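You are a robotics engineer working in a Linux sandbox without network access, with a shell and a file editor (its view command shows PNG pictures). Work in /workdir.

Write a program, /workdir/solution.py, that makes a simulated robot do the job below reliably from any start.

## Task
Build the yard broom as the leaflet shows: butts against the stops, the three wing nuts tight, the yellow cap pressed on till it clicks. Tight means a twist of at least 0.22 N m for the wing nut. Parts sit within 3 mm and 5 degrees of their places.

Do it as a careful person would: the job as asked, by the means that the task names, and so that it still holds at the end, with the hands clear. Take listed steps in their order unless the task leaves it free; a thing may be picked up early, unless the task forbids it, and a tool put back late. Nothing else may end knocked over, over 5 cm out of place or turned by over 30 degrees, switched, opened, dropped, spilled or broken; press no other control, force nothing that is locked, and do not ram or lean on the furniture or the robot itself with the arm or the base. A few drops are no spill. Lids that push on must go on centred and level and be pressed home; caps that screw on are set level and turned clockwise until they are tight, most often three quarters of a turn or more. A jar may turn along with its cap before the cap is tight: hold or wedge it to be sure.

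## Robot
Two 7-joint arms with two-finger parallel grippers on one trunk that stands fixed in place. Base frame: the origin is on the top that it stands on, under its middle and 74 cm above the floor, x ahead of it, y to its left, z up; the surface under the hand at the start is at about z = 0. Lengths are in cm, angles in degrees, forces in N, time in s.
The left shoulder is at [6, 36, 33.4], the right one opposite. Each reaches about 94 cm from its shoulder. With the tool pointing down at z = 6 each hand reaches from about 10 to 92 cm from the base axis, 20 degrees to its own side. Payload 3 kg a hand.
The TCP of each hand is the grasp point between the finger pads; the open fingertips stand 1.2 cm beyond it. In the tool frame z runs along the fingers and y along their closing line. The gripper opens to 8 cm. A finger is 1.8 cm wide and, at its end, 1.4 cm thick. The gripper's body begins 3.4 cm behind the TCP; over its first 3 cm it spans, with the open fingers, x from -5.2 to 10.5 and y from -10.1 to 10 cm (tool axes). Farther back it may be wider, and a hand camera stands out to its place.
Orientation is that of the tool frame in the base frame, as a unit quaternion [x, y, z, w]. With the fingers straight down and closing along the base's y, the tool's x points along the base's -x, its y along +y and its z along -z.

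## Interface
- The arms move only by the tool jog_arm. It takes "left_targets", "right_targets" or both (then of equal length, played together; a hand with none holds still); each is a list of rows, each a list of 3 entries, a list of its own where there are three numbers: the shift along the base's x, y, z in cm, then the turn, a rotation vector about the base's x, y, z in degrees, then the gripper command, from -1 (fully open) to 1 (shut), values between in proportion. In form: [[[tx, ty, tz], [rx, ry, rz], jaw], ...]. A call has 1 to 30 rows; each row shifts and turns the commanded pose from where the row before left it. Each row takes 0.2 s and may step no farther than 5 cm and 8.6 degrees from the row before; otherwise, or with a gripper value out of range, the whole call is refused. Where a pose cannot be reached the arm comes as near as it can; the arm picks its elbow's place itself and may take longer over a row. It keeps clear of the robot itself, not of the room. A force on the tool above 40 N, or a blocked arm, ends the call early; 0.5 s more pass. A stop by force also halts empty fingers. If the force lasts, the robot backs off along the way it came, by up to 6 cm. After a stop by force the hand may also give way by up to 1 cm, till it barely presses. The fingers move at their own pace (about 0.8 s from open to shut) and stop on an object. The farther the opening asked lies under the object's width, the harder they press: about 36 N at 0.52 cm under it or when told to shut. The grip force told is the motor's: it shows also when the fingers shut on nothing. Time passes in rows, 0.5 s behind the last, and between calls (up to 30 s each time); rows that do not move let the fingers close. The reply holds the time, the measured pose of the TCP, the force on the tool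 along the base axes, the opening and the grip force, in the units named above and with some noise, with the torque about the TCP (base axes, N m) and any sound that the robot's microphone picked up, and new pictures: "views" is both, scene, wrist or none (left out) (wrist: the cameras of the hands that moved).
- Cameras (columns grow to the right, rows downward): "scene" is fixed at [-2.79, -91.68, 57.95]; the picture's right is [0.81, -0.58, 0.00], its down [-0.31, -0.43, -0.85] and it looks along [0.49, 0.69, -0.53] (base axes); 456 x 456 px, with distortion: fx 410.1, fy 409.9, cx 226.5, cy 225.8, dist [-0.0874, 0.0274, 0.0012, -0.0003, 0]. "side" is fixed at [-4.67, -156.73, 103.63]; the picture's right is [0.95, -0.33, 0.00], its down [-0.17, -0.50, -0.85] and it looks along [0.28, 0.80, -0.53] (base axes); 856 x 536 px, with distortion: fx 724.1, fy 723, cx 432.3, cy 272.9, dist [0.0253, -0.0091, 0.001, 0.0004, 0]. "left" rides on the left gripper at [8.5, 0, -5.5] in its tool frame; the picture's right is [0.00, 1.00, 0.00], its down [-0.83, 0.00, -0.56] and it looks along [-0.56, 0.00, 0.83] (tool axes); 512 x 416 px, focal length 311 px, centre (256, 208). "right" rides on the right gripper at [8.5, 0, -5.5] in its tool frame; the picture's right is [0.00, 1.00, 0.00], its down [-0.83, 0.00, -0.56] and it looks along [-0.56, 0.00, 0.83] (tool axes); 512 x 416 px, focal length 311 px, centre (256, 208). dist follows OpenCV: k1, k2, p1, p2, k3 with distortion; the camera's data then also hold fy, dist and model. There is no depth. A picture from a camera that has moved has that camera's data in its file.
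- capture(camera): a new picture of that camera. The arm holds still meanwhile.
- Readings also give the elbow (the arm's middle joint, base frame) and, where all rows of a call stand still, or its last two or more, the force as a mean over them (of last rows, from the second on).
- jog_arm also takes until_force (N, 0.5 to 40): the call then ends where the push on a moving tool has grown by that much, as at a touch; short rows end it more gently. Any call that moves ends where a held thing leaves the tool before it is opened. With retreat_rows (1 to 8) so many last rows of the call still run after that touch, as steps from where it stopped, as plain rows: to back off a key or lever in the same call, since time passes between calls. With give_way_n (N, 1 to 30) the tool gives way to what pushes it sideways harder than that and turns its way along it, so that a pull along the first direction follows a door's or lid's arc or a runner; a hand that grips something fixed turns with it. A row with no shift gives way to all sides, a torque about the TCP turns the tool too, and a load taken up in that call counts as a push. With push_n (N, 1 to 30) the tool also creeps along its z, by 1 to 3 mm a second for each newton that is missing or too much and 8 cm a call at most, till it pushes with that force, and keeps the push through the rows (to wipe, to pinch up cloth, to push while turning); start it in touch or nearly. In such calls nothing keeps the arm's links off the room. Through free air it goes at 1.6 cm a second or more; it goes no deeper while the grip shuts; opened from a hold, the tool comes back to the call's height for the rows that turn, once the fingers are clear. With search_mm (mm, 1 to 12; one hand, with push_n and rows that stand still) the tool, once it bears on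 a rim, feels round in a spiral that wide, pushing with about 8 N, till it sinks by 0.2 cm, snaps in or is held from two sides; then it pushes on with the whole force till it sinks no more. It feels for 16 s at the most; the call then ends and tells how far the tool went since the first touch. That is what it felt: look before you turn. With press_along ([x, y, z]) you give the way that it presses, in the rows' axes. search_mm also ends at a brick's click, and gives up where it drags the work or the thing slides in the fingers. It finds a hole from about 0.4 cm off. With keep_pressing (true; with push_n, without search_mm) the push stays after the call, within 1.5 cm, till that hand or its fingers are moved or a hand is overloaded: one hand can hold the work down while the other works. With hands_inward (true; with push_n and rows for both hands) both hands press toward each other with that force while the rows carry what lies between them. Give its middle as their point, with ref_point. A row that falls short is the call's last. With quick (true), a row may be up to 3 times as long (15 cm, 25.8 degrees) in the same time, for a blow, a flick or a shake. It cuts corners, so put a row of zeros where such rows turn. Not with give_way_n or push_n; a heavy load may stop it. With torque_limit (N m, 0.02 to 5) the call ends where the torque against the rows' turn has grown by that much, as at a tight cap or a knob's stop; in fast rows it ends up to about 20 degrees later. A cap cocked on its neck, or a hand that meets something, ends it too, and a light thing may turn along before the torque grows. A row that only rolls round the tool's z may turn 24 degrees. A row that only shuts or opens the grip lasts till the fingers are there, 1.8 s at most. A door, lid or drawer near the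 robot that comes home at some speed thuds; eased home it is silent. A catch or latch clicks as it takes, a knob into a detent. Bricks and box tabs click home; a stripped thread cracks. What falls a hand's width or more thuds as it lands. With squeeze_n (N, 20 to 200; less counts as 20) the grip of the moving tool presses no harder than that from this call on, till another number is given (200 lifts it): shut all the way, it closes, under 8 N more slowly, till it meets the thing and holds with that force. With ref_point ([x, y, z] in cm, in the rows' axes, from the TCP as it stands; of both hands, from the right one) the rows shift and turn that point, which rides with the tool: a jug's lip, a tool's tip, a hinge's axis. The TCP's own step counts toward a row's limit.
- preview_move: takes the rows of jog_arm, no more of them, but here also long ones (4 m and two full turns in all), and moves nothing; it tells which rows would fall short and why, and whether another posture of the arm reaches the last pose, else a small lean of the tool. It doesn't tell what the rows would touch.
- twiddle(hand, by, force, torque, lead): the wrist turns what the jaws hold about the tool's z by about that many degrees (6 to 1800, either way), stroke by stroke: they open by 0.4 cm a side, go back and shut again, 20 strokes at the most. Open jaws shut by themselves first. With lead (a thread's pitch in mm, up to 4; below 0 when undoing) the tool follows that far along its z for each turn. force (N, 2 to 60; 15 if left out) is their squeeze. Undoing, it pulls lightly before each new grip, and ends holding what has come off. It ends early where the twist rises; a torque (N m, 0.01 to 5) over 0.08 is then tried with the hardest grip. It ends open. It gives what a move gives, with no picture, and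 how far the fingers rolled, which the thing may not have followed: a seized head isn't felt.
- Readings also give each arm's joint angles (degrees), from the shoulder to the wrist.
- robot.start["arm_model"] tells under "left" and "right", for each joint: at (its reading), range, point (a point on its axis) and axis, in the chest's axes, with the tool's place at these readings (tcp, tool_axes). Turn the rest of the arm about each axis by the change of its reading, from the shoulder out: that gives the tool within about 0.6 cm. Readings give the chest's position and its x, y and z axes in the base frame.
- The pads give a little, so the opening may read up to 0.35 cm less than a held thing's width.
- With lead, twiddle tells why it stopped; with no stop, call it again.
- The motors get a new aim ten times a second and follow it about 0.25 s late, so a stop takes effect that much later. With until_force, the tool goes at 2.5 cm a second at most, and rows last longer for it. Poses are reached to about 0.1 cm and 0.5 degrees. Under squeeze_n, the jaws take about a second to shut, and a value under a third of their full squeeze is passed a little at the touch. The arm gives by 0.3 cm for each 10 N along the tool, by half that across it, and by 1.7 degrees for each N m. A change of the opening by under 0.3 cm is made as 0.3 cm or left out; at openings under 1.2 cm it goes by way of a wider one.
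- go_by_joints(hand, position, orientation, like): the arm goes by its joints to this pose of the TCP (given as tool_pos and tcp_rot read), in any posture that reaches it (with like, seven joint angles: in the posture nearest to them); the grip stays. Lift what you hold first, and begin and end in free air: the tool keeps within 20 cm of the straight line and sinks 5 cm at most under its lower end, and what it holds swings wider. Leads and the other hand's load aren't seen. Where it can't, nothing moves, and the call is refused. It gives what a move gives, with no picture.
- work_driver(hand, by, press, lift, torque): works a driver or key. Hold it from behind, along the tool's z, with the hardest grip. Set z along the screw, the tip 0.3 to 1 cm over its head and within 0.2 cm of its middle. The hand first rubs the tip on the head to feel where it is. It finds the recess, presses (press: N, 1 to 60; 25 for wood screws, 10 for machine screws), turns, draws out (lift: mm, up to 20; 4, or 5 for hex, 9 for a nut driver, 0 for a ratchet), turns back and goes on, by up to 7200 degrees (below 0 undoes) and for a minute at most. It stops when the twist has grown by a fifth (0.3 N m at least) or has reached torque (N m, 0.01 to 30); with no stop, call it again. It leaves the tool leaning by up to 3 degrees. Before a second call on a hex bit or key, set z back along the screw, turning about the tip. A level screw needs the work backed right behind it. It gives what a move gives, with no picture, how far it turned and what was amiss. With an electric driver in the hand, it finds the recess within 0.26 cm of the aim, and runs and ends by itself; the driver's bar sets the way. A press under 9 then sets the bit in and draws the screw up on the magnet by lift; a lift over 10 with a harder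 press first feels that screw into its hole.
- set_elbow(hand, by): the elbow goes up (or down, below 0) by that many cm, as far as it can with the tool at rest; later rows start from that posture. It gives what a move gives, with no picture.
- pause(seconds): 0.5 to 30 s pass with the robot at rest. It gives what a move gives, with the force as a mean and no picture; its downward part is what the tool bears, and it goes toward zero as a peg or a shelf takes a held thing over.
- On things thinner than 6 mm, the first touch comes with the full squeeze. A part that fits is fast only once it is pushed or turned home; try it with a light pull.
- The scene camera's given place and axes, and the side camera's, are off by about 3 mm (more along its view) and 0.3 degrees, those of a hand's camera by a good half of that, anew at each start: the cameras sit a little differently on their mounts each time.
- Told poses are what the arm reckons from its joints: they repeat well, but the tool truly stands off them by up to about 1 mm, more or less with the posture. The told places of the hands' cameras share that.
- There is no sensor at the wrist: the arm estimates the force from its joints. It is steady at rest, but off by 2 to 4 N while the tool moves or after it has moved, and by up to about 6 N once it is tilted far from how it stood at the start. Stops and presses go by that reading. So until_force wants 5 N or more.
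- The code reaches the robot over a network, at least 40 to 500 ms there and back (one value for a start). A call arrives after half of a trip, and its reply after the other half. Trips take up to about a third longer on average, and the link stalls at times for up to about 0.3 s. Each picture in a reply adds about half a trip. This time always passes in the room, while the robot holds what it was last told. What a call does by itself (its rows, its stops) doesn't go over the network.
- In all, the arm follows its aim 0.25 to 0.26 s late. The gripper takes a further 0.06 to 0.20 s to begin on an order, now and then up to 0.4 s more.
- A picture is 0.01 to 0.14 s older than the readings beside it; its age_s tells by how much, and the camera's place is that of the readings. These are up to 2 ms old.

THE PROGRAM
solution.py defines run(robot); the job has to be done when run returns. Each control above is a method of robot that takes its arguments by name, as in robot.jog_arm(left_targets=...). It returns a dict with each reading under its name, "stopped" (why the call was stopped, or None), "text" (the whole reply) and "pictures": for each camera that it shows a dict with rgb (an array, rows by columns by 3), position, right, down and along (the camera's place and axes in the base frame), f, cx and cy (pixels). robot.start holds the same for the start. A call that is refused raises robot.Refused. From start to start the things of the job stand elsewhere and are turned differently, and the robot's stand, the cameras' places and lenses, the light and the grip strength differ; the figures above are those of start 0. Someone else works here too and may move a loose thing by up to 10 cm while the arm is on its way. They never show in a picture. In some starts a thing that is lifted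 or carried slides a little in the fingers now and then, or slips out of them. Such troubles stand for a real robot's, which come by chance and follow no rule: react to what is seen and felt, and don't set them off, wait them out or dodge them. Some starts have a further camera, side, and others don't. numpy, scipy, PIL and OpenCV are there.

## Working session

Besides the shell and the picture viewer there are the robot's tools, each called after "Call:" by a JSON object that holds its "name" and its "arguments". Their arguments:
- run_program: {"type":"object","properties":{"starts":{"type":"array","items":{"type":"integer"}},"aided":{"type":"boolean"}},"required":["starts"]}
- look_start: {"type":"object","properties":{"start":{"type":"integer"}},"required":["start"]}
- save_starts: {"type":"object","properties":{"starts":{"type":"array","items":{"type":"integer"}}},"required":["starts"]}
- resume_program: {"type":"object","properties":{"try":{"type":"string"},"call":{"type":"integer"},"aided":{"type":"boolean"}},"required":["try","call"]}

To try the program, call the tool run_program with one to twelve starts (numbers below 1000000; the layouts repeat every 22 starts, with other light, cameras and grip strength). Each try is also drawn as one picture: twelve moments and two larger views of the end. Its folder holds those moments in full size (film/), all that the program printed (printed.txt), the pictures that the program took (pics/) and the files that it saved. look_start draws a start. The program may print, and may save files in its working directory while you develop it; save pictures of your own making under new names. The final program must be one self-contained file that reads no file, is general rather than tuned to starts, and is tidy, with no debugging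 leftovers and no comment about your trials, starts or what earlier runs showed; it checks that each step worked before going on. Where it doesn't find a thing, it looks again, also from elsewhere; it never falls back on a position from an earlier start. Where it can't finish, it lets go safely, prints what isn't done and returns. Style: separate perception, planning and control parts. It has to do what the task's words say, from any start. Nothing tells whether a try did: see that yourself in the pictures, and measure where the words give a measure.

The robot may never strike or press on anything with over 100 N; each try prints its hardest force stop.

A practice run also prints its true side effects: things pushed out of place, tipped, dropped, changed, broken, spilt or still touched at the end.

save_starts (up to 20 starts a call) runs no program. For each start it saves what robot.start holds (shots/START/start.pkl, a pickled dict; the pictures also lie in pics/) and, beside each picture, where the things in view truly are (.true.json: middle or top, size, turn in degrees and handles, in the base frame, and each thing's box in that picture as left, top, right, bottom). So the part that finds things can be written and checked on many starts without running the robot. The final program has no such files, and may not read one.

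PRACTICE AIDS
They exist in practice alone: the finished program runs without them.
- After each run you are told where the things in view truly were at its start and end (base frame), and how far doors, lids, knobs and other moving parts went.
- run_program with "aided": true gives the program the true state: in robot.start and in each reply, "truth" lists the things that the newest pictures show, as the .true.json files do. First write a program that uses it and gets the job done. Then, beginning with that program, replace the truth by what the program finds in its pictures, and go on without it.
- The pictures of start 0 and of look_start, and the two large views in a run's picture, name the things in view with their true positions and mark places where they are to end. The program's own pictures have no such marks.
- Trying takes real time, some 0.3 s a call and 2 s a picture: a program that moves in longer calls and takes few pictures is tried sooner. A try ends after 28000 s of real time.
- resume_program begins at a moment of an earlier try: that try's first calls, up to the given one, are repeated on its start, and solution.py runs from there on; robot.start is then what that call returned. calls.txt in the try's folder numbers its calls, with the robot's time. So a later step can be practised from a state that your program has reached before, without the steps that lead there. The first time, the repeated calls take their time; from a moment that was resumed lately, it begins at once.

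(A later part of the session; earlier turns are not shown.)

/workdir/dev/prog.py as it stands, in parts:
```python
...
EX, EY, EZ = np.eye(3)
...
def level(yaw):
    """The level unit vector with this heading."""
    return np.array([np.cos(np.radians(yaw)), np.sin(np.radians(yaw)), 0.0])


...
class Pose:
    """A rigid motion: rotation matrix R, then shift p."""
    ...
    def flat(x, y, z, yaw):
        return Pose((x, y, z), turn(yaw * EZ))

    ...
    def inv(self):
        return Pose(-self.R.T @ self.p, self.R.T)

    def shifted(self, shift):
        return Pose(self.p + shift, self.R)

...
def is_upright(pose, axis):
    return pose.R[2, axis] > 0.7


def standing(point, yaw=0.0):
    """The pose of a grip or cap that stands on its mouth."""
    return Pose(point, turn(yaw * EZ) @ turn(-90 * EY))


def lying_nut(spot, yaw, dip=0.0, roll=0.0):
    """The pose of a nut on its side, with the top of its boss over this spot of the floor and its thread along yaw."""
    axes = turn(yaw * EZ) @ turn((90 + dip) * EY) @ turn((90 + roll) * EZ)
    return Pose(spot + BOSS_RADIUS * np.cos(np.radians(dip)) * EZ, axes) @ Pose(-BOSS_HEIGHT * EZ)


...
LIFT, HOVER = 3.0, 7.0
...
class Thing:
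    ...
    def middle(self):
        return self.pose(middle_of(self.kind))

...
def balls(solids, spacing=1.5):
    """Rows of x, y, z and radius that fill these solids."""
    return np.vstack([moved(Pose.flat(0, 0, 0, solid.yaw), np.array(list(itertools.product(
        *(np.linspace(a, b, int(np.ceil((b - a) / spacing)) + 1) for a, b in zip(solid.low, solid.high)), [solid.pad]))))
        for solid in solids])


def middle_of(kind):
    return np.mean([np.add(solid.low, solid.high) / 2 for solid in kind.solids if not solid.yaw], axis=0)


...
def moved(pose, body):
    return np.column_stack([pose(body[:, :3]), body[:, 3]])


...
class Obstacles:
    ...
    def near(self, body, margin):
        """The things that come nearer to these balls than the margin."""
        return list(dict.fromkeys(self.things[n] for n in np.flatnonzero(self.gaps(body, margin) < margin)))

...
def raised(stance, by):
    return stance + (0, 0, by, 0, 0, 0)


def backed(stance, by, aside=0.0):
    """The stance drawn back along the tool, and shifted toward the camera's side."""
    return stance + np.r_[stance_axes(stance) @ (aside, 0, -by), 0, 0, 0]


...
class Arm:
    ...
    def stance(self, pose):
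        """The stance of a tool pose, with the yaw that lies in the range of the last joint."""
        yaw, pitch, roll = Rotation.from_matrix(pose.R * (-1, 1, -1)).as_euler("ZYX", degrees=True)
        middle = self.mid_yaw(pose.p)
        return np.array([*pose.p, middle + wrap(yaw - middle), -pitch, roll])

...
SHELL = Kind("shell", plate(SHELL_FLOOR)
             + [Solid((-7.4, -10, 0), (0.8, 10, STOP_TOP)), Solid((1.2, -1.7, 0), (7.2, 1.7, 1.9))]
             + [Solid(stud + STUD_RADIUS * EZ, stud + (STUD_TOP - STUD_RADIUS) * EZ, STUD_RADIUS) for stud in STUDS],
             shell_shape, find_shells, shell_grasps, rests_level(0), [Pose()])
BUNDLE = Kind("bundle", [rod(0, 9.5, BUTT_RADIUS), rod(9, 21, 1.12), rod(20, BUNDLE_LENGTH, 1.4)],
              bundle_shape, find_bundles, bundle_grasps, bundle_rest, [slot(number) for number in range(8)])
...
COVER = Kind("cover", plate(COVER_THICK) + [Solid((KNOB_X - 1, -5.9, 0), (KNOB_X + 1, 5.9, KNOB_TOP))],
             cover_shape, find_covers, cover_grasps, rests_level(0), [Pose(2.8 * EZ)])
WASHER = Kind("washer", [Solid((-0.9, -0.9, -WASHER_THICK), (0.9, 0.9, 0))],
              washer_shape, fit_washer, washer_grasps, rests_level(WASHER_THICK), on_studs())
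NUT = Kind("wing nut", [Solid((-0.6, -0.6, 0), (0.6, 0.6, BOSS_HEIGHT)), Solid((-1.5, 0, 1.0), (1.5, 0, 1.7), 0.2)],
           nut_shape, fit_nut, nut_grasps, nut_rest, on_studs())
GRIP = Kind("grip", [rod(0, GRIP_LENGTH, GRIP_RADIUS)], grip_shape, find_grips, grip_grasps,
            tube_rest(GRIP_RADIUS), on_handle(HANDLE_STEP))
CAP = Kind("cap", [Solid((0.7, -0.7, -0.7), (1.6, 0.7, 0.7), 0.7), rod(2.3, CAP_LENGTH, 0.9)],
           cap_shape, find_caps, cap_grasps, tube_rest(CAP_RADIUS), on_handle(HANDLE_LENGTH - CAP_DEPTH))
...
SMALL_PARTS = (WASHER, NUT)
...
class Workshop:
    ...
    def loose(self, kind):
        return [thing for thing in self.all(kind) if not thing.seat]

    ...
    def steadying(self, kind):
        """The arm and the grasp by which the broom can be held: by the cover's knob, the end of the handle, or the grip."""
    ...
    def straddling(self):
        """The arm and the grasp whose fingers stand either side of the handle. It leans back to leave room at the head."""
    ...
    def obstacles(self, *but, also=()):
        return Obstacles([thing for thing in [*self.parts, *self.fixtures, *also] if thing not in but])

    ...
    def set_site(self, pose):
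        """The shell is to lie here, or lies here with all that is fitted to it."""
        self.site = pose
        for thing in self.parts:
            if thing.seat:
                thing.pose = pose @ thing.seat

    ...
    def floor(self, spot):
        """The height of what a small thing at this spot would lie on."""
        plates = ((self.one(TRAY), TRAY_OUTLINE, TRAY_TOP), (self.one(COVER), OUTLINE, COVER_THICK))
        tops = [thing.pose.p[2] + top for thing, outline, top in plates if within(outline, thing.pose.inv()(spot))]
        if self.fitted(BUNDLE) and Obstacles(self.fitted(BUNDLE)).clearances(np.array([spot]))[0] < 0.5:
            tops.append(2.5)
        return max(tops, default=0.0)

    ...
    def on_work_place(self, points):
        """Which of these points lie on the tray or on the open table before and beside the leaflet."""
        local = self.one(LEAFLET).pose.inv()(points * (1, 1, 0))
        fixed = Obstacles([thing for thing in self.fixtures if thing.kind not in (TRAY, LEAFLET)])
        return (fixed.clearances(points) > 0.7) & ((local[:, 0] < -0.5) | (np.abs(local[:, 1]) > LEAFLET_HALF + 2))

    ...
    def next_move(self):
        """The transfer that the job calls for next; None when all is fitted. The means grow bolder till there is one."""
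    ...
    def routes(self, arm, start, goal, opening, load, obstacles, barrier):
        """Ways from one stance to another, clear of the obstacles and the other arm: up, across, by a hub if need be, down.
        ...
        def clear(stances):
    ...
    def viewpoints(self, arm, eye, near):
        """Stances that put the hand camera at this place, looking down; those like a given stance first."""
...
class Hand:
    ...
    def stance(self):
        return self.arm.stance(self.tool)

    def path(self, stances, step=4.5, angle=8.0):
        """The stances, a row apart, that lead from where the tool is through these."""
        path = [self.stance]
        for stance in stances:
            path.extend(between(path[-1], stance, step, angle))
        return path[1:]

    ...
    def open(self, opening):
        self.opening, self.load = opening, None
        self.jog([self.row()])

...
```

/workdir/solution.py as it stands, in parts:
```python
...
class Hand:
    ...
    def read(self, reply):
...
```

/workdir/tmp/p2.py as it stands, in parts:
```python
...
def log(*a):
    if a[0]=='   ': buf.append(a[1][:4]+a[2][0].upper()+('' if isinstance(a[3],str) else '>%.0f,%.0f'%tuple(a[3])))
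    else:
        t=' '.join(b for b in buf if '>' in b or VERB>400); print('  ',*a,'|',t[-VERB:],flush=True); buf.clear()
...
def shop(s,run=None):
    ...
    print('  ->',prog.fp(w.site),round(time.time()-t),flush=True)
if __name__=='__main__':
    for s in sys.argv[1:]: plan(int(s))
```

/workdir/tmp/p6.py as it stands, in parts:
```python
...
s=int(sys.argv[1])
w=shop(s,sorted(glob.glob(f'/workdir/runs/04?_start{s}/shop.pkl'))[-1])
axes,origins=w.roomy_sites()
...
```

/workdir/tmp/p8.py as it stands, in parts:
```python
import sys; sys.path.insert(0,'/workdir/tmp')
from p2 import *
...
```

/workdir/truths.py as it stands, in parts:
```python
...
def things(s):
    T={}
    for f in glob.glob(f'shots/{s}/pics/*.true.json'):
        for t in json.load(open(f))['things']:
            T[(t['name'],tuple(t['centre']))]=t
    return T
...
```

```bash
cd /workdir; cat dev/full.py | head -20; mkdir -p fuzz; cat > dev/fuzz.py <<'E'
"""Offline play-throughs with drops and moved things. fuzz.py FIRST_SEED COUNT"""
import sys; sys.path[:0]=['/workdir/fuzz/lib'] if 'frozen' in sys.argv else []
if 'frozen' in sys.argv: import prog
sys.path.insert(0,'/workdir/tmp')
from p2 import *
prog.log=lambda *a:None
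SITES={98:(43,-17,-34),88:(34,8,54),89:(40,26,94),90:(41,8,94),91:(37,16,90),92:(41,16,94),93:(33,10,74),94:(36,-2,-62),95:(33,-4,-62),96:(41,16,98),97:(39,16,86),99:(32,6,66),100:(37,10,50),101:(42,16,90),80:(39,16,90),103:(39,2,-54),104:(40,26,90),83:(42,18,102),84:(40,18,94),85:(40,16,94),86:(40,26,94),87:(42,16,98)}
def fallen(w,t,spot,rng,spread,yaws):
    for k in range(200):
        p=np.r_[spot[:2]+rng.uniform(0.5,spread+k/20)*level(rng.uniform(0,360))[:2],0]; yaw=t.pose.yaw+rng.uniform(-yaws,yaws)
        kind=t.kind
        if kind is NUT: pose=Pose.flat(0,0,0,rng.uniform(0,360)) if rng.random()<.3 else lying_nut((0,0,0),rng.uniform(0,360))
        elif kind in (CAP,GRIP) and is_upright(t.pose,0) and yaws<50: pose=standing(np.zeros(3))
        else: pose=kind.rest(Pose.flat(0,0,0,yaw))
        pose=pose.shifted(p-pose(middle_of(kind))*(1,1,0))
        if kind in SMALL_PARTS:
            fl=w.floor(p)
            if fl>2: continue
            pose=pose.shifted(fl*EZ)
        body=moved(pose,balls(kind.solids))
        if not w.obstacles(t).near(body+(0,0,.15,0),0.0) and w.on_work_place(p[None]) and p[0]>8: return pose
    return t.pose
def play(seed,verbose=False):
    rng=np.random.default_rng(seed); s=sorted(SITES)[seed%22]
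    w=shop(s,sorted(glob.glob(f'/workdir/runs/04?_start{s}/shop.pkl'))[-1]); x,y,yaw=SITES[s]
    w.site=w.planned=Pose.flat(x,y,0,yaw); at={a:a.parking for a in w.arms}; story=[]; moved_at=rng.integers(0,25); idle=0
    def go(arm,goal,opening,thing=None,held=None):
        other=[a for a in w.arms if a is not arm][0]; at[other]=other.parking
        load=moved(held,balls(thing.kind.solids)) if thing else None
        ok=next(w.routes(arm,at[arm],goal,opening,load,w.obstacles(thing),w.barriers[arm]),None) is not None
        if ok: at[arm]=goal
        return ok
    for step in range(150):
        if step==moved_at:
            t=rng.choice([t for t in w.parts if not t.seat and t.kind is not WASHER]); t.pose=fallen(w,t,t.middle,rng,10,40); story.append('MOVED-%s>%.0f,%.0f'%(t.kind.name[:4],*t.middle[:2]))
        try: way=w.next_move()
        except Trouble as e: return s,w,story,'FAIL '+str(e)
        if way is None: return s,w,story,'ok'
        t,arm,g=way.thing,way.arm,way.grasp; idle+=1
        if idle>30: return s,w,story,'FAIL idle'
        name=t.kind.name[:4]+arm.side[0].upper()+('~' if not g.opening else '')+('!' if w.caution<0 else '')
        a,b=arm.stance(t.pose@g.tool),arm.stance(way.target@g.tool)
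        if not go(arm,backed(a,HOVER,g.peek),g.opening): w.refused.append((arm,a)); story.append(name+':noway'); continue
        at[arm]=backed(raised(a,LIFT),HOVER-LIFT)
        if g.opening:
            if rng.random()<0.07:
                spot=t.middle+rng.choice([0,0,rng.random()])*(way.target(middle_of(t.kind))-t.middle)
                t.pose=fallen(w,t,spot,rng,4,180 if t.kind in (NUT,CAP,WASHER) else 55); story.append('DROP-%s>%.0f,%.0f'%(name,*t.middle[:2]))
                if not any(w.viewpoints(r,np.r_[t.middle[0]+sh,t.middle[1],z],r.parking) for z in (17,22,28) for sh in (0,-5,5,-9) for r in w.arms): story.append('NOVIEW')
                continue
            goal=backed(raised(b,LIFT),HOVER-LIFT) if not way.seat else raised(b,6)
            if not go(arm,goal,0.0,t,g.tool.inv()): w.refused.append((arm,b)); story.append(name+':nocarry'); continue
        t.seat=way.seat; t.pose=way.target if way.seat else t.kind.rest(way.target).shifted(np.r_[rng.normal(0,.15,2),0])
        story.append(name+('' if way.seat else '>%.0f,%.0f'%tuple(t.middle[:2])))
        if way.seat:
            idle=0; w.refused.clear()
            if t.kind is SHELL: w.set_site(w.site@Pose.flat(*rng.normal(0,.15,2),0,rng.normal(0,.5)))
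            if t.kind is BUNDLE and not w.loose(BUNDLE): w.set_site(w.site@Pose.flat(-.8,0,0,rng.normal(0,.5)))
            if t.kind is NUT and not w.loose(NUT):
                w.set_site(w.site@Pose.flat(*rng.normal(0,.3,2),0,rng.normal(-.5,1)))
                try: w.straddling(); w.steadying(COVER); w.steadying(GRIP)
                except Trouble as e: story.append('HOLD:'+str(e))
    return s,w,story,'FAIL long'
if __name__=='__main__':
    for seed in range(int(sys.argv[1]),int(sys.argv[1])+int(sys.argv[2])):
        t0=time.time()
        try: s,w,story,res=play(seed)
        except Exception as e:
            import traceback; print(seed,'CRASH',traceback.format_exc()[-400:].replace('\n',' | '),flush=True); continue
        print(seed,'L%d'%(s%22),res,'%ds'%(time.time()-t0),len(story),'|',' '.join(story),flush=True)
        if res!='ok': pickle.dump((s,(w.site.p,w.site.R),[(t.kind.name,t.pose.p,t.pose.R,t.seat and (t.seat.p,t.seat.R)) for t in w.parts]),open(f'/workdir/fuzz/stuck{seed}.pkl','wb'))
E
mkdir -p fuzz/lib; cp dev/prog.py fuzz/lib/; (timeout 200 python3 dev/fuzz.py 0 1 frozen & timeout 200 python3 dev/fuzz.py 5 1 frozen; wait) 2>&1 | cut -c1-700
```

```text
_run = run
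def run(robot):
    job, t0 = Job(Spy(robot)), time.time()
    guarded(job, until=lambda: time.time() - t0 > 60 * 150)
    try: job.stand_down()
    except Exception: traceback.print_exc(file=_log); print('STAND DOWN FAILED')
    if job.undone(): print(job.undone())
    log('END', job.undone(), 'cpu', round(time.process_time()), 'wall min', round((time.time() - t0) / 60))
5 L21 ok 26s 32 | gripL>72,60 DROP-handR>31,17 handR>24,12 wingL>44,70 capL>46,44 wingL>46,32 shelL bundL>40,48 bundL bundL bundL bundL bundL bundL bundL bundR>20,-12 MOVED-wing>53,29 bundL clamL handR coveL washL washL washL wingL wingR>24,-10 wingL wingL>54,58 wingL>54,60 wingL gripL capL
0 L14 ok 27s 31 | gripL>70,52 handL>36,64 capR>58,14 wingL>20,15 DROP-shelR>34,33 shelR>30,34 shelR bundL bundL bundL bundL bundL bundL bundL bundR>18,-10 bundL clamL handL coveL washL washL MOVED-wing>62,32 DROP-washL>53,40 washL>52,54 washL wingR wingL wingL>58,56 wingL gripL capL
```

```bash
cd /workdir; rm -rf src_049; cp -r src src_049; python3 build.py full.py
export OMP_NUM_THREADS=1 OPENBLAS_NUM_THREADS=1; setsid nohup nice -n 19 python3 dev/fuzz.py 100 200 frozen > fuzz/a.txt 2>&1 & 
export OMP_NUM_THREADS=1 OPENBLAS_NUM_THREADS=1; cd /workdir; setsid nohup nice -n 19 python3 dev/fuzz.py 300 200 frozen > fuzz/b.txt 2>&1 &
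sleep 1; cd /workdir; python3 -c "import ast;ast.parse(open('solution.py').read())"; python3 -m pyflakes solution.py 2>/dev/null | head -5
```

```text
(no output)
```

Call:
{"name": "run_program", "arguments": {"starts": [111,112,113,136,115,117,120,122,123,102,106,108]}}

```text
start 111: the program ran to its end; ended at 2672 s after 1352 calls; force stops 0; side effects: none; picture: runs/049_start111/film.png
truly, at the start (base frame, cm): grooved broom shell middle [31.4, 47.1, 2.4], turned 158.0 degrees; broom bundle middle [12.4, -1.6, 1.2], turned -107.0 degrees; broom bundle middle [24.5, -5.4, 1.2], turned -91.0 degrees; broom bundle middle [31.6, -1.0, 1.2], turned -90.0 degrees; broom bundle middle [36.4, -1.0, 1.2], turned -90.0 degrees; broom bundle middle [41.2, -1.0, 1.2], turned -90.0 degrees; broom bundle middle [46.0, -1.0, 1.2], turned -90.0 degrees; broom bundle middle [50.8, -1.0, 1.2], turned -90.0 degrees; broom bundle middle [60.0, -0.6, 1.2], turned -94.0 degrees; broom handle middle [37.0, 28.1, 1.2], turned 179.0 degrees; handle grip middle [16.5, 24.3, 5.5], turned -122.0 degrees; clamp bar middle [53.9, 45.3, 2.2], turned -1.0 degrees; broom head cover middle [55.1, 74.4, 1.1], turned -68.0 degrees; washer middle [48.6, 57.0, 1.8], turned 89.0 degrees; washer middle [48.5, 52.0, 1.8], turned 89.0 degrees; washer middle [48.4, 47.0, 1.8], turned 89.0 degrees
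truly, at the end (base frame, cm): grooved broom shell middle [39.0, 25.5, 2.4], turned 90.0 degrees; broom bundle middle [49.1, 8.3, 1.5], turned -5.0 degrees; broom bundle middle [43.3, 7.7, 1.5], turned -21.0 degrees; broom bundle middle [29.1, 8.3, 1.5], turned -44.0 degrees; broom bundle middle [32.0, 8.0, 1.5], turned -46.0 degrees; broom bundle middle [34.8, 7.7, 1.5], turned -47.0 degrees; broom bundle middle [37.8, 7.6, 1.5], turned -41.0 degrees; broom bundle middle [40.4, 7.5, 1.5], turned -31.0 degrees; broom bundle middle [46.2, 8.0, 1.5], turned -11.0 degrees; broom handle middle [38.9, 43.1, 1.7], turned 3.0 degrees; handle grip middle [38.9, 52.2, 1.6], turned -179.0 degrees; clamp bar middle [39.1, 21.7, 2.5], turned -90.0 degrees; broom head cover middle [39.1, 25.5, 3.8], turned 90.0 degrees; washer middle [39.1, 29.7, 3.4], turned -34.0 degrees; washer middle [49.7, 21.6, 3.4], turned -33.0 degrees; washer middle [28.5, 21.6, 3.4], turned -31.0 degrees
Trouble: the handle slipped out of the fingers.
Trouble: the left hand has no clear way.
Trouble: the wing nut slipped out of the fingers.
Trouble: the wing nut does not lie as it did.
Trouble: the wing nut does not lie as it did.
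Trouble: the wing nut is not where it was.
Trouble: the wing nut has slid in the fingers.
Trouble: the grip is not where it was.
Trouble: the grip is not where it was.
done

start 112: the program ran to its end; ended at 2147 s after 1337 calls; force stops 0; side effects: none; picture: runs/049_start112/film.png
truly, at the start (base frame, cm): grooved broom shell middle [31.6, 27.9, 2.4], turned -100.0 degrees; broom bundle middle [15.1, -12.5, 1.2], turned -67.0 degrees; broom bundle middle [26.8, -21.0, 1.2], turned -90.0 degrees; broom bundle middle [31.6, -21.0, 1.2], turned -90.0 degrees; broom bundle middle [36.4, -21.0, 1.2], turned -90.0 degrees; broom bundle middle [41.2, -21.0, 1.2], turned -90.0 degrees; broom bundle middle [46.0, -21.0, 1.2], turned -90.0 degrees; broom bundle middle [50.7, -21.6, 1.2], turned -91.0 degrees; broom bundle middle [60.5, -16.2, 1.2], turned -85.0 degrees; broom handle middle [28.4, 13.3, 1.2], turned 179.0 degrees; handle grip middle [69.3, -12.2, 5.5], turned 17.0 degrees; clamp bar middle [55.7, 28.3, 2.2], turned 2.0 degrees; broom head cover middle [62.8, 56.3, 1.1], turned 98.0 degrees; washer middle [49.8, 39.6, 1.8], turned 92.0 degrees; washer middle [50.0, 34.6, 1.8], turned 92.0 degrees; washer middle [50.1, 29.6, 1.8], turned 92.0 degrees
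truly, at the end (base frame, cm): grooved broom shell middle [33.7, 9.3, 2.4], turned 78.0 degrees; broom bundle middle [40.1, -9.6, 1.5], turned -5.0 degrees; broom bundle middle [23.1, -6.3, 1.5], turned -48.0 degrees; broom bundle middle [20.3, -5.4, 1.5], turned -48.0 degrees; broom bundle middle [25.9, -7.2, 1.5], turned -47.0 degrees; broom bundle middle [28.7, -7.9, 1.5], turned -41.0 degrees; broom bundle middle [34.4, -9.0, 1.5], turned -23.0 degrees; broom bundle middle [31.5, -8.5, 1.5], turned -33.0 degrees; broom bundle middle [37.2, -9.4, 1.5], turned -16.0 degrees; broom handle middle [37.5, 26.6, 1.7], turned -9.0 degrees; handle grip middle [39.5, 35.3, 1.6], turned 167.0 degrees; clamp bar middle [32.9, 5.5, 2.5], turned 78.0 degrees; broom head cover middle [33.7, 9.2, 3.8], turned 78.0 degrees; washer middle [34.6, 13.4, 3.4], turned -44.0 degrees; washer middle [43.2, 3.2, 3.4], turned 168.0 degrees; washer middle [22.5, 7.8, 3.4], turned 168.0 degrees
done

start 113: the program ran to its end; ended at 1978 s after 1027 calls; force stops 0; side effects: none; picture: runs/049_start113/film.png
truly, at the start (base frame, cm): grooved broom shell middle [26.3, 39.4, 2.4], turned -166.0 degrees; broom bundle middle [16.8, -5.7, 1.2], turned -91.0 degrees; broom bundle middle [25.8, -10.7, 1.2], turned -92.0 degrees; broom bundle middle [31.6, -11.0, 1.2], turned -90.0 degrees; broom bundle middle [36.4, -11.0, 1.2], turned -90.0 degrees; broom bundle middle [41.2, -11.0, 1.2], turned -90.0 degrees; broom bundle middle [46.0, -11.0, 1.2], turned -90.0 degrees; broom bundle middle [50.8, -11.0, 1.2], turned -90.0 degrees; broom bundle middle [56.6, -11.6, 1.2], turned -94.0 degrees; broom handle middle [27.1, 18.2, 1.2], turned 180.0 degrees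; handle grip middle [63.1, -1.9, 5.5], turned -137.0 degrees; clamp bar middle [52.8, 38.0, 2.2], turned 8.0 degrees; broom head cover middle [55.3, 66.3, 1.1], turned 121.0 degrees; washer middle [45.7, 48.6, 1.8], turned 98.0 degrees; washer middle [46.4, 43.7, 1.8], turned 98.0 degrees; washer middle [47.0, 38.7, 1.8], turned 98.0 degrees
truly, at the end (base frame, cm): grooved broom shell middle [37.1, 15.2, 2.4], turned 90.0 degrees; broom bundle middle [47.3, -2.0, 1.5], turned 8.0 degrees; broom bundle middle [41.5, -2.6, 1.5], turned -146.0 degrees; broom bundle middle [27.0, -2.3, 1.5], turned 171.0 degrees; broom bundle middle [32.9, -2.7, 1.5], turned -171.0 degrees; broom bundle middle [35.7, -2.7, 1.5], turned -163.0 degrees; broom bundle middle [29.9, -2.6, 1.5], turned -180.0 degrees; broom bundle middle [38.7, -2.7, 1.5], turned -151.0 degrees; broom bundle middle [44.4, -2.4, 1.5], turned -147.0 degrees; broom handle middle [37.3, 32.8, 1.7], turned 178.0 degrees; handle grip middle [37.3, 41.8, 1.6], turned 0.0 degrees; clamp bar middle [37.2, 11.3, 2.5], turned 90.0 degrees; broom head cover middle [37.2, 15.1, 3.8], turned 90.0 degrees; washer middle [37.2, 19.4, 3.4], turned -34.0 degrees; washer middle [47.7, 11.3, 3.4], turned -30.0 degrees; washer middle [26.5, 11.3, 3.4], turned 179.0 degrees
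Trouble: the fingers missed the wing nut.
done

start 136: the program ran to its end; ended at 1887 s after 1039 calls; force stops 0; side effects: none; picture: runs/049_start136/film.png
truly, at the start (base frame, cm): grooved broom shell middle [33.0, 30.1, 2.4], turned -90.0 degrees; broom bundle middle [14.6, -1.4, 1.2], turned -92.0 degrees; broom bundle middle [26.2, -12.0, 1.2], turned -88.0 degrees; broom bundle middle [31.6, -11.0, 1.2], turned -90.0 degrees; broom bundle middle [36.5, -13.2, 1.2], turned -90.0 degrees; broom bundle middle [41.2, -11.0, 1.2], turned -90.0 degrees; broom bundle middle [46.0, -11.0, 1.2], turned -90.0 degrees; broom bundle middle [50.8, -11.0, 1.2], turned -90.0 degrees; broom bundle middle [58.7, -5.0, 1.2], turned -91.0 degrees; broom handle middle [36.3, 17.9, 1.2], turned 177.0 degrees; handle grip middle [33.2, 46.7, 5.5], turned 71.0 degrees; clamp bar middle [54.7, 35.4, 2.2], turned -1.0 degrees; broom head cover middle [47.8, 63.7, 1.1], turned -82.0 degrees; washer middle [49.2, 47.0, 1.8], turned 89.0 degrees; washer middle [49.1, 42.0, 1.8], turned 89.0 degrees; washer middle [49.1, 37.0, 1.8], turned 89.0 degrees
truly, at the end (base frame, cm): grooved broom shell middle [41.0, 15.2, 2.4], turned 94.0 degrees; broom bundle middle [52.5, -1.6, 1.5], turned -110.0 degrees; broom bundle middle [49.6, -2.1, 1.5], turned -109.0 degrees; broom bundle middle [32.1, -3.1, 1.5], turned -125.0 degrees; broom bundle middle [35.0, -3.1, 1.5], turned -121.0 degrees; broom bundle middle [37.9, -3.2, 1.5], turned -116.0 degrees; broom bundle middle [40.9, -3.0, 1.5], turned -113.0 degrees; broom bundle middle [43.8, -2.8, 1.5], turned -111.0 degrees; broom bundle middle [46.7, -2.7, 1.5], turned -110.0 degrees; broom handle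 middle [39.7, 32.8, 1.7], turned 155.0 degrees; handle grip middle [39.1, 41.8, 1.6], turned 4.0 degrees; clamp bar middle [41.3, 11.3, 2.5], turned -86.0 degrees; broom head cover middle [40.9, 15.2, 3.8], turned 94.0 degrees; washer middle [40.7, 19.4, 3.4], turned -29.0 degrees; washer middle [51.8, 12.0, 3.4], turned -27.0 degrees; washer middle [30.7, 10.6, 3.4], turned -25.0 degrees
done

start 115: the program ran to its end; ended at 2069 s after 1380 calls; force stops 0; side effects: none; picture: runs/049_start115/film.png
truly, at the start (base frame, cm): grooved broom shell middle [30.6, 25.3, 2.4], turned 1.0 degrees; broom bundle middle [14.4, -11.8, 1.2], turned -76.0 degrees; broom bundle middle [25.9, -21.0, 1.2], turned -88.0 degrees; broom bundle middle [31.6, -21.0, 1.2], turned -90.0 degrees; broom bundle middle [36.4, -21.0, 1.2], turned -90.0 degrees; broom bundle middle [41.2, -21.0, 1.2], turned -90.0 degrees; broom bundle middle [46.0, -21.0, 1.2], turned -90.0 degrees; broom bundle middle [50.8, -21.0, 1.2], turned -90.0 degrees; broom bundle middle [59.3, -21.8, 1.2], turned -96.0 degrees; broom handle middle [38.5, 6.5, 1.2], turned -180.0 degrees; handle grip middle [43.4, 24.5, 5.5], turned -104.0 degrees; clamp bar middle [57.2, 23.1, 2.2], turned 0.0 degrees; broom head cover middle [46.5, 49.2, 1.1], turned 105.0 degrees; washer middle [51.5, 34.5, 1.8], turned 90.0 degrees; washer middle [51.5, 29.5, 1.8], turned 90.0 degrees; washer middle [51.6, 24.5, 1.8], turned 90.0 degrees
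truly, at the end (base frame, cm): grooved broom shell middle [32.3, 8.3, 2.4], turned 74.0 degrees; broom bundle middle [34.3, -10.7, 1.5], turned -156.0 degrees; broom bundle middle [17.5, -5.4, 1.5], turned 154.0 degrees; broom bundle middle [20.2, -6.5, 1.5], turned 167.0 degrees; broom bundle middle [23.0, -7.5, 1.5], turned 177.0 degrees; broom bundle middle [25.7, -8.4, 1.5], turned -172.0 degrees; broom bundle middle [31.4, -10.1, 1.5], turned -156.0 degrees; broom bundle middle [28.6, -9.3, 1.5], turned -161.0 degrees; broom bundle middle [37.2, -11.2, 1.5], turned -157.0 degrees; broom handle middle [37.3, 25.2, 1.7], turned 161.0 degrees; handle grip middle [39.8, 33.9, 1.6], turned 164.0 degrees; clamp bar middle [31.2, 4.5, 2.5], turned 74.0 degrees; broom head cover middle [32.3, 8.3, 3.8], turned 74.0 degrees; washer middle [33.5, 12.4, 3.4], turned 161.0 degrees; washer middle [41.4, 1.6, 3.4], turned 167.0 degrees; washer middle [21.0, 7.5, 3.4], turned 163.0 degrees
Trouble: the fingers missed the wing nut.
done

start 117: the program ran to its end; ended at 2034 s after 1401 calls; force stops 0; side effects: none; picture: runs/049_start117/film.png
truly, at the start (base frame, cm): grooved broom shell middle [35.0, 16.7, 2.4], turned -179.0 degrees; broom bundle middle [18.4, -27.1, 1.2], turned -92.0 degrees; broom bundle middle [24.3, -29.0, 1.2], turned -88.0 degrees; broom bundle middle [31.6, -31.0, 1.2], turned -90.0 degrees; broom bundle middle [36.4, -31.0, 1.2], turned -90.0 degrees; broom bundle middle [41.2, -31.0, 1.2], turned -90.0 degrees; broom bundle middle [46.0, -31.0, 1.2], turned -90.0 degrees; broom bundle middle [50.8, -31.0, 1.2], turned -90.0 degrees; broom bundle middle [60.1, -34.1, 1.2], turned -85.0 degrees; broom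 handle middle [38.5, -3.5, 1.2], turned -180.0 degrees; handle grip middle [10.5, -11.5, 5.5], turned -150.0 degrees; clamp bar middle [55.0, 13.4, 2.2], turned -3.0 degrees; broom head cover middle [51.2, 42.5, 1.1], turned -87.0 degrees; washer middle [49.5, 15.2, 1.8], turned 87.0 degrees; hanging cap middle [43.0, -8.7, 1.4], turned -58.0 degrees; wing nut middle [49.2, 10.7, 1.8], turned -3.0 degrees
truly, at the end (base frame, cm): grooved broom shell middle [31.7, -3.4, 2.4], turned -66.0 degrees; broom bundle middle [15.3, 8.2, 1.5], turned 63.0 degrees; broom bundle middle [25.7, 13.4, 1.5], turned 48.0 degrees; broom bundle middle [20.4, 11.0, 1.5], turned 62.0 degrees; broom bundle middle [17.8, 9.6, 1.5], turned 64.0 degrees; broom bundle middle [28.4, 14.5, 1.5], turned 37.0 degrees; broom bundle middle [23.0, 12.3, 1.5], turned 57.0 degrees; broom bundle middle [31.1, 15.5, 1.5], turned 30.0 degrees; broom bundle middle [33.9, 16.3, 1.5], turned 20.0 degrees; broom handle middle [38.8, -19.6, 1.7], turned 23.0 degrees; handle grip middle [42.5, -27.9, 1.6], turned -156.0 degrees; clamp bar middle [30.2, 0.1, 2.5], turned -66.0 degrees; broom head cover middle [31.7, -3.4, 3.8], turned -66.0 degrees; washer middle [33.4, -7.3, 3.4], turned -47.0 degrees; washer middle [20.4, -4.1, 3.4], turned 84.0 degrees; washer middle [39.8, 4.4, 3.4], turned 83.0 degrees
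Trouble: the left arm was held up: out of reach.
Trouble: the left hand has no clear way.
done

start 120: the program ran to its end; ended at 2879 s after 1786 calls; force stops 0; side effects: none; picture: runs/049_start120/film.png
truly, at the start (base frame, cm): grooved broom shell middle [25.0, 13.2, 2.4], turned 35.0 degrees; broom bundle middle [21.0, -30.9, 1.2], turned -93.0 degrees; broom bundle middle [26.8, -31.0, 1.2], turned -90.0 degrees; broom bundle middle [31.6, -31.0, 1.2], turned -90.0 degrees; broom bundle middle [36.4, -31.0, 1.2], turned -90.0 degrees; broom bundle middle [41.2, -31.0, 1.2], turned -90.0 degrees; broom bundle middle [46.0, -31.0, 1.2], turned -90.0 degrees; broom bundle middle [50.8, -31.0, 1.2], turned -90.0 degrees; broom bundle middle [55.6, -31.0, 1.2], turned -90.0 degrees; broom handle middle [39.8, -4.3, 1.2], turned 179.0 degrees; handle grip middle [61.0, -29.3, 5.5], turned 21.0 degrees; clamp bar middle [47.6, 13.9, 2.2], turned 2.0 degrees; broom head cover middle [59.9, 44.4, 1.1], turned 24.0 degrees; washer middle [41.7, 25.3, 1.8], turned 92.0 degrees; washer middle [41.8, 20.3, 1.8], turned 92.0 degrees; washer middle [41.9, 15.3, 1.8], turned 92.0 degrees
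truly, at the end (base frame, cm): grooved broom shell middle [42.8, -16.6, 2.4], turned -32.0 degrees; broom bundle middle [24.2, -13.3, 1.5], turned 97.0 degrees; broom bundle middle [33.6, 1.4, 1.5], turned -42.0 degrees; broom bundle middle [31.6, -1.1, 1.5], turned -51.0 degrees; broom bundle middle [25.5, -10.7, 1.5], turned 89.0 degrees; broom bundle middle [22.9, -15.9, 1.5], turned 88.0 degrees; broom bundle middle [28.5, -5.8, 1.5], turned 62.0 degrees; broom bundle middle [29.9, -3.3, 1.5], turned 54.0 degrees; broom bundle middle [26.9, -8.2, 1.5], turned 71.0 degrees; broom handle middle [57.7, -26.0, 1.7], turned 52.0 degrees; handle grip middle [65.4, -30.7, 1.6], turned 58.0 degrees; clamp bar middle [39.4, -14.6, 2.5], turned -32.0 degrees; broom head cover middle [42.8, -16.6, 3.8], turned -32.0 degrees; washer middle [46.3, -18.9, 3.4], turned 84.0 degrees; washer middle [33.8, -23.5, 3.4], turned 89.0 degrees; washer middle [45.1, -5.6, 3.4], turned 89.0 degrees
Trouble: the fingers missed the wing nut.
Trouble: the wing nut does not lie as it did.
Trouble: the fingers missed the wing nut.
done

start 122: the program ran to its end; ended at 3103 s after 1898 calls; force stops 0; side effects: none; picture: runs/049_start122/film.png
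truly, at the start (base frame, cm): grooved broom shell middle [31.5, 6.5, 2.4], turned -19.0 degrees; broom bundle middle [19.4, -45.0, 1.2], turned -96.0 degrees; broom bundle middle [26.4, -42.3, 1.2], turned -90.0 degrees; broom bundle middle [31.6, -41.0, 1.2], turned -90.0 degrees; broom bundle middle [36.4, -41.0, 1.2], turned -90.0 degrees; broom bundle middle [41.3, -38.0, 1.2], turned -90.0 degrees; broom bundle middle [46.0, -41.0, 1.2], turned -90.0 degrees; broom bundle middle [50.8, -41.0, 1.2], turned -90.0 degrees; broom bundle middle [59.6, -35.7, 1.2], turned -90.0 degrees; broom handle middle [28.0, -11.6, 1.2], turned -175.0 degrees; handle grip middle [6.0, -15.2, 5.5], turned 62.0 degrees; clamp bar middle [55.9, 4.5, 2.2], turned 0.0 degrees; broom head cover middle [33.8, 35.4, 1.1], turned 94.0 degrees; washer middle [50.3, 16.0, 1.8], turned 90.0 degrees; washer middle [50.3, 11.0, 1.8], turned 90.0 degrees; washer middle [50.3, 6.0, 1.8], turned 90.0 degrees
truly, at the end (base frame, cm): grooved broom shell middle [36.8, 9.9, 2.4], turned 53.0 degrees; broom bundle middle [20.7, 0.0, 1.5], turned -42.0 degrees; broom bundle middle [34.8, -10.1, 1.5], turned -28.0 degrees; broom bundle middle [18.4, 1.8, 1.5], turned -109.0 degrees; broom bundle middle [32.3, -8.7, 1.5], turned -62.0 degrees; broom bundle middle [27.4, -5.4, 1.5], turned -35.0 degrees; broom bundle middle [29.8, -7.1, 1.5], turned -76.0 degrees; broom bundle middle [22.8, -2.0, 1.5], turned -107.0 degrees; broom bundle middle [25.1, -3.8, 1.5], turned -100.0 degrees; broom handle middle [47.3, 24.1, 1.7], turned -26.0 degrees; handle grip middle [37.6, -20.2, 1.5], turned 100.0 degrees; clamp bar middle [34.5, 6.8, 2.5], turned 54.0 degrees; broom head cover middle [36.8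, 9.8, 3.8], turned 53.0 degrees; washer middle [39.4, 13.2, 3.4], turned 141.0 degrees; washer middle [43.0, 0.4, 3.4], turned 144.0 degrees; washer middle [25.9, 13.1, 3.4], turned 142.0 degrees
Trouble: the bundle slipped out of the fingers.
Trouble: the bundle is not where it was.
Trouble: the bundle is not where it was.
Trouble: the fingers missed the bundle.
Trouble: the bundle is not where it was.
Trouble: the fingers met something over the bundle.
Trouble: the fingers met something over the bundle.
Trouble: the fingers missed the bundle.
Trouble: the bundle slipped out of the fingers.
Trouble: the clamp bar slipped out of the fingers.
Trouble: the grip slipped out of the fingers.
Trouble: the left hand has no clear way.
Trouble: the left hand has no clear way.
Trouble: the left hand has no clear way.
Trouble: the left hand has no clear way.
Trouble: the left hand has no clear way.
Trouble: the left hand has no clear way.
Trouble: the left hand has no clear way.
Trouble: the left hand has no clear way.
Trouble: the left hand has no clear way.
FAILED k (most recent call last):
  File "solution.py", line 3225, in guarded
    try: job.work(); print('done')
         ~~~~~~~~^^
  File "solution.py", line 3120, in work
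    raise Trouble(str(trouble))
<run_path>.Trouble: the left hand has no clear way

['1 grip to fit', '1 cap to fit', 'handle to set straight']

start 123: the program ran to its end; ended at 2149 s after 1193 calls; force stops 0; side effects: none; picture: runs/049_start123/film.png
truly, at the start (base frame, cm): grooved broom shell middle [24.4, 34.8, 2.4], turned 174.0 degrees; broom bundle middle [16.8, -7.8, 1.2], turned -90.0 degrees; broom bundle middle [25.8, -5.1, 1.2], turned -91.0 degrees; broom bundle middle [31.2, -12.7, 1.2], turned -90.0 degrees; broom bundle middle [36.4, -11.0, 1.2], turned -90.0 degrees; broom bundle middle [41.2, -11.0, 1.2], turned -90.0 degrees; broom bundle middle [46.0, -11.0, 1.2], turned -90.0 degrees; broom bundle middle [50.8, -11.0, 1.2], turned -90.0 degrees; broom bundle middle [60.5, -7.3, 1.2], turned -90.0 degrees; broom handle middle [35.1, 16.6, 1.2], turned -177.0 degrees; handle grip middle [37.0, 36.1, 5.5], turned 148.0 degrees; clamp bar middle [57.7, 37.2, 2.2], turned 9.0 degrees; broom head cover middle [51.0, 64.7, 1.1], turned 68.0 degrees; washer middle [50.4, 47.7, 1.8], turned 99.0 degrees; washer middle [51.2, 42.8, 1.8], turned 99.0 degrees; washer middle [51.9, 37.9, 1.8], turned 99.0 degrees
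truly, at the end (base frame, cm): grooved broom shell middle [41.9, 15.0, 2.4], turned 90.0 degrees; broom bundle middle [40.5, -2.8, 1.5], turned -27.0 degrees; broom bundle middle [31.8, -2.1, 1.5], turned -35.0 degrees; broom bundle middle [34.7, -2.4, 1.5], turned -35.0 degrees; broom bundle middle [49.2, -2.5, 1.5], turned -2.0 degrees; broom bundle middle [37.6, -2.7, 1.5], turned -32.0 degrees; broom bundle middle [46.3, -2.7, 1.5], turned -9.0 degrees; broom bundle middle [52.1, -2.1, 1.5], turned 8.0 degrees; broom bundle middle [43.4, -2.8, 1.5], turned -18.0 degrees; broom handle middle [42.1, 32.7, 1.7], turned 1.0 degrees; handle grip middle [42.3, 41.7, 1.6], turned -1.0 degrees; clamp bar middle [41.9, 11.2, 2.5], turned 90.0 degrees; broom head cover middle [42.0, 15.0, 3.8], turned 90.0 degrees; washer middle [42.0, 19.3, 3.4], turned -30.0 degrees; washer middle [52.5, 11.0, 3.4], turned 180.0 degrees; washer middle [31.3, 11.2, 3.4], turned 179.0 degrees
Trouble: the bundle slipped out of the fingers.
Trouble: the wing nut slipped out of the fingers.
Trouble: the wing nut does not go on its stud.
done

start 102: the program ran to its end; ended at 2343 s after 1224 calls; force stops 0; side effects: none; picture: runs/049_start102/film.png
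truly, at the start (base frame, cm): grooved broom shell middle [33.2, 33.5, 2.4], turned -86.0 degrees; broom bundle middle [12.9, -1.3, 1.2], turned -91.0 degrees; broom bundle middle [22.4, -6.4, 1.2], turned -95.0 degrees; broom bundle middle [30.9, -15.8, 1.2], turned -93.0 degrees; broom bundle middle [36.4, -11.0, 1.2], turned -90.0 degrees; broom bundle middle [41.2, -11.0, 1.2], turned -90.0 degrees; broom bundle middle [46.0, -11.0, 1.2], turned -90.0 degrees; broom bundle middle [50.8, -11.0, 1.2], turned -90.0 degrees; broom bundle middle [61.4, -8.3, 1.2], turned -87.0 degrees; broom handle middle [38.1, 17.8, 1.2], turned -179.0 degrees; handle grip middle [45.8, 12.3, 5.5], turned -97.0 degrees; clamp bar middle [55.9, 34.5, 2.2], turned 0.0 degrees; broom head cover middle [53.9, 64.6, 1.1], turned 40.0 degrees; washer middle [50.3, 46.0, 1.8], turned 90.0 degrees; washer middle [50.3, 41.0, 1.8], turned 90.0 degrees; washer middle [50.3, 36.0, 1.8], turned 90.0 degrees
truly, at the end (base frame, cm): grooved broom shell middle [41.3, 15.2, 2.4], turned 90.0 degrees; broom bundle middle [48.7, -2.5, 1.5], turned -117.0 degrees; broom bundle middle [42.9, -2.8, 1.5], turned -117.0 degrees; broom bundle middle [31.3, -2.0, 1.5], turned -127.0 degrees; broom bundle middle [34.2, -2.3, 1.5], turned -123.0 degrees; broom bundle middle [37.1, -2.5, 1.5], turned -120.0 degrees; broom bundle middle [51.6, -2.1, 1.5], turned -118.0 degrees; broom bundle middle [40.0, -2.7, 1.5], turned -117.0 degrees; broom bundle middle [45.8, -2.7, 1.5], turned -117.0 degrees; broom handle middle [41.5, 32.9, 1.7], turned 162.0 degrees; handle grip middle [41.6, 42.0, 1.6], turned 179.0 degrees; clamp bar middle [41.3, 11.3, 2.5], turned -90.0 degrees; broom head cover middle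 [41.3, 15.2, 3.8], turned 90.0 degrees; washer middle [41.3, 19.5, 3.4], turned -36.0 degrees; washer middle [51.9, 11.3, 3.4], turned -30.0 degrees; washer middle [30.7, 11.5, 3.4], turned 180.0 degrees
Trouble: the handle is not where it was.
Trouble: the grip is not where it was.
Trouble: the grip is not where it was.
done

start 106: the program ran to its end; ended at 2283 s after 1207 calls; force stops 0; side effects: none; picture: runs/049_start106/film.png
truly, at the start (base frame, cm): grooved broom shell middle [27.5, 39.9, 2.4], turned -107.0 degrees; broom bundle middle [11.8, 7.4, 1.2], turned -75.0 degrees; broom bundle middle [21.8, -0.5, 1.2], turned -90.0 degrees; broom bundle middle [30.9, 0.4, 1.2], turned -93.0 degrees; broom bundle middle [36.5, 0.2, 1.2], turned -90.0 degrees; broom bundle middle [41.2, -1.0, 1.2], turned -90.0 degrees; broom bundle middle [46.0, -1.0, 1.2], turned -90.0 degrees; broom bundle middle [50.8, -1.0, 1.2], turned -90.0 degrees; broom bundle middle [60.4, 1.9, 1.2], turned -87.0 degrees; broom handle middle [38.5, 26.5, 1.2], turned -180.0 degrees; handle grip middle [24.0, 20.9, 5.5], turned 96.0 degrees; clamp bar middle [52.0, 45.8, 2.2], turned 1.0 degrees; broom head cover middle [54.7, 72.7, 1.1], turned -88.0 degrees; washer middle [46.2, 57.2, 1.8], turned 91.0 degrees; washer middle [46.3, 52.2, 1.8], turned 91.0 degrees; washer middle [46.4, 47.2, 1.8], turned 91.0 degrees
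truly, at the end (base frame, cm): grooved broom shell middle [38.0, 25.4, 2.4], turned 89.0 degrees; broom bundle middle [48.0, 8.1, 1.5], turned 137.0 degrees; broom bundle middle [27.7, 8.3, 1.5], turned -31.0 degrees; broom bundle middle [30.6, 7.9, 1.5], turned -30.0 degrees; broom bundle middle [33.5, 7.7, 1.5], turned -27.0 degrees; broom bundle middle [36.4, 7.6, 1.5], turned -20.0 degrees; broom bundle middle [39.3, 7.6, 1.5], turned -12.0 degrees; broom bundle middle [42.2, 7.4, 1.5], turned -4.0 degrees; broom bundle middle [45.2, 7.8, 1.5], turned 8.0 degrees; broom handle middle [38.1, 43.0, 1.7], turned -1.0 degrees; handle grip middle [38.2, 52.0, 1.6], turned 0.0 degrees; clamp bar middle [38.0, 21.5, 2.5], turned -91.0 degrees; broom head cover middle [38.0, 25.3, 3.8], turned 89.0 degrees; washer middle [38.1, 29.6, 3.4], turned -36.0 degrees; washer middle [48.5, 21.3, 3.4], turned -33.0 degrees; washer middle [27.3, 21.6, 3.4], turned -31.0 degrees
Trouble: the right hand has no clear way.
done

start 108: the program ran to its end; ended at 2317 s after 1237 calls; force stops 0; side effects: none; picture: runs/049_start108/film.png
truly, at the start (base frame, cm): grooved broom shell middle [33.2, 44.7, 2.4], turned -154.0 degrees; broom bundle middle [16.0, -0.2, 1.2], turned -84.0 degrees; broom bundle middle [24.5, -3.1, 1.2], turned -90.0 degrees; broom bundle middle [31.0, -1.9, 1.2], turned -87.0 degrees; broom bundle middle [36.4, -1.0, 1.2], turned -90.0 degrees; broom bundle middle [41.2, -1.0, 1.2], turned -90.0 degrees; broom bundle middle [46.0, -1.0, 1.2], turned -90.0 degrees; broom bundle middle [50.8, -1.0, 1.2], turned -90.0 degrees; broom bundle middle [58.1, 1.9, 1.2], turned -84.0 degrees; broom handle middle [37.6, 26.9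, 1.2], turned -176.0 degrees; handle grip middle [58.5, 23.3, 5.5], turned -97.0 degrees; clamp bar middle [55.0, 46.1, 2.2], turned -2.0 degrees; broom head cover middle [46.8, 75.9, 1.1], turned 162.0 degrees; washer middle [49.8, 57.8, 1.8], turned 88.0 degrees; washer middle [49.7, 52.8, 1.8], turned 88.0 degrees; washer middle [49.5, 47.8, 1.8], turned 88.0 degrees
truly, at the end (base frame, cm): grooved broom shell middle [40.4, 25.4, 2.4], turned 94.0 degrees; broom bundle middle [51.7, 8.9, 1.5], turned 117.0 degrees; broom bundle middle [48.9, 8.4, 1.5], turned 114.0 degrees; broom bundle middle [31.5, 7.5, 1.5], turned -22.0 degrees; broom bundle middle [34.4, 7.3, 1.5], turned -20.0 degrees; broom bundle middle [37.3, 7.3, 1.5], turned -15.0 degrees; broom bundle middle [40.2, 7.4, 1.5], turned -7.0 degrees; broom bundle middle [43.1, 7.6, 1.5], turned 0.0 degrees; broom bundle middle [46.1, 7.9, 1.5], turned 10.0 degrees; broom handle middle [39.4, 43.0, 1.7], turned 5.0 degrees; handle grip middle [38.9, 51.9, 1.6], turned 3.0 degrees; clamp bar middle [40.7, 21.4, 2.5], turned -86.0 degrees; broom head cover middle [40.4, 25.3, 3.8], turned 94.0 degrees; washer middle [40.1, 29.5, 3.4], turned -27.0 degrees; washer middle [30.1, 20.7, 3.4], turned -27.0 degrees; washer middle [51.2, 22.1, 3.4], turned -28.0 degrees
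Trouble: the washer slipped out of the fingers.
Trouble: the washer slipped out of the fingers.
Trouble: the washer has slid in the fingers.
done
```

```bash
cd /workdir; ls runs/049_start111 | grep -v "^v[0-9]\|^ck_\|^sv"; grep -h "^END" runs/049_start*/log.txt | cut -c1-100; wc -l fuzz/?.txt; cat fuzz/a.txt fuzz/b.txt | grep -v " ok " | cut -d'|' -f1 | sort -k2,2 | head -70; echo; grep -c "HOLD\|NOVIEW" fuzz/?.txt
```

```text
calls.txt
ck.txt
film
film.png
log.txt
pics
printed.txt
shop.pkl
solution.py
END [] cpu 220 wall min 99
END [] cpu 214 wall min 100
END [] cpu 183 wall min 109
END [] cpu 237 wall min 111
END [] cpu 163 wall min 92
END [] cpu 178 wall min 86
END [] cpu 171 wall min 94
END [] cpu 174 wall min 82
END [] cpu 264 wall min 122
END ['1 grip to fit', '1 cap to fit', 'handle to set straight'] cpu 291 wall min 93
END [] cpu 220 wall min 94
END [] cpu 157 wall min 83
 1 fuzz/a.txt
 1 fuzz/b.txt
 2 total
bash: line 267: setsid: command not found
bash: line 268: setsid: command not found

fuzz/a.txt:0
fuzz/b.txt:0
```

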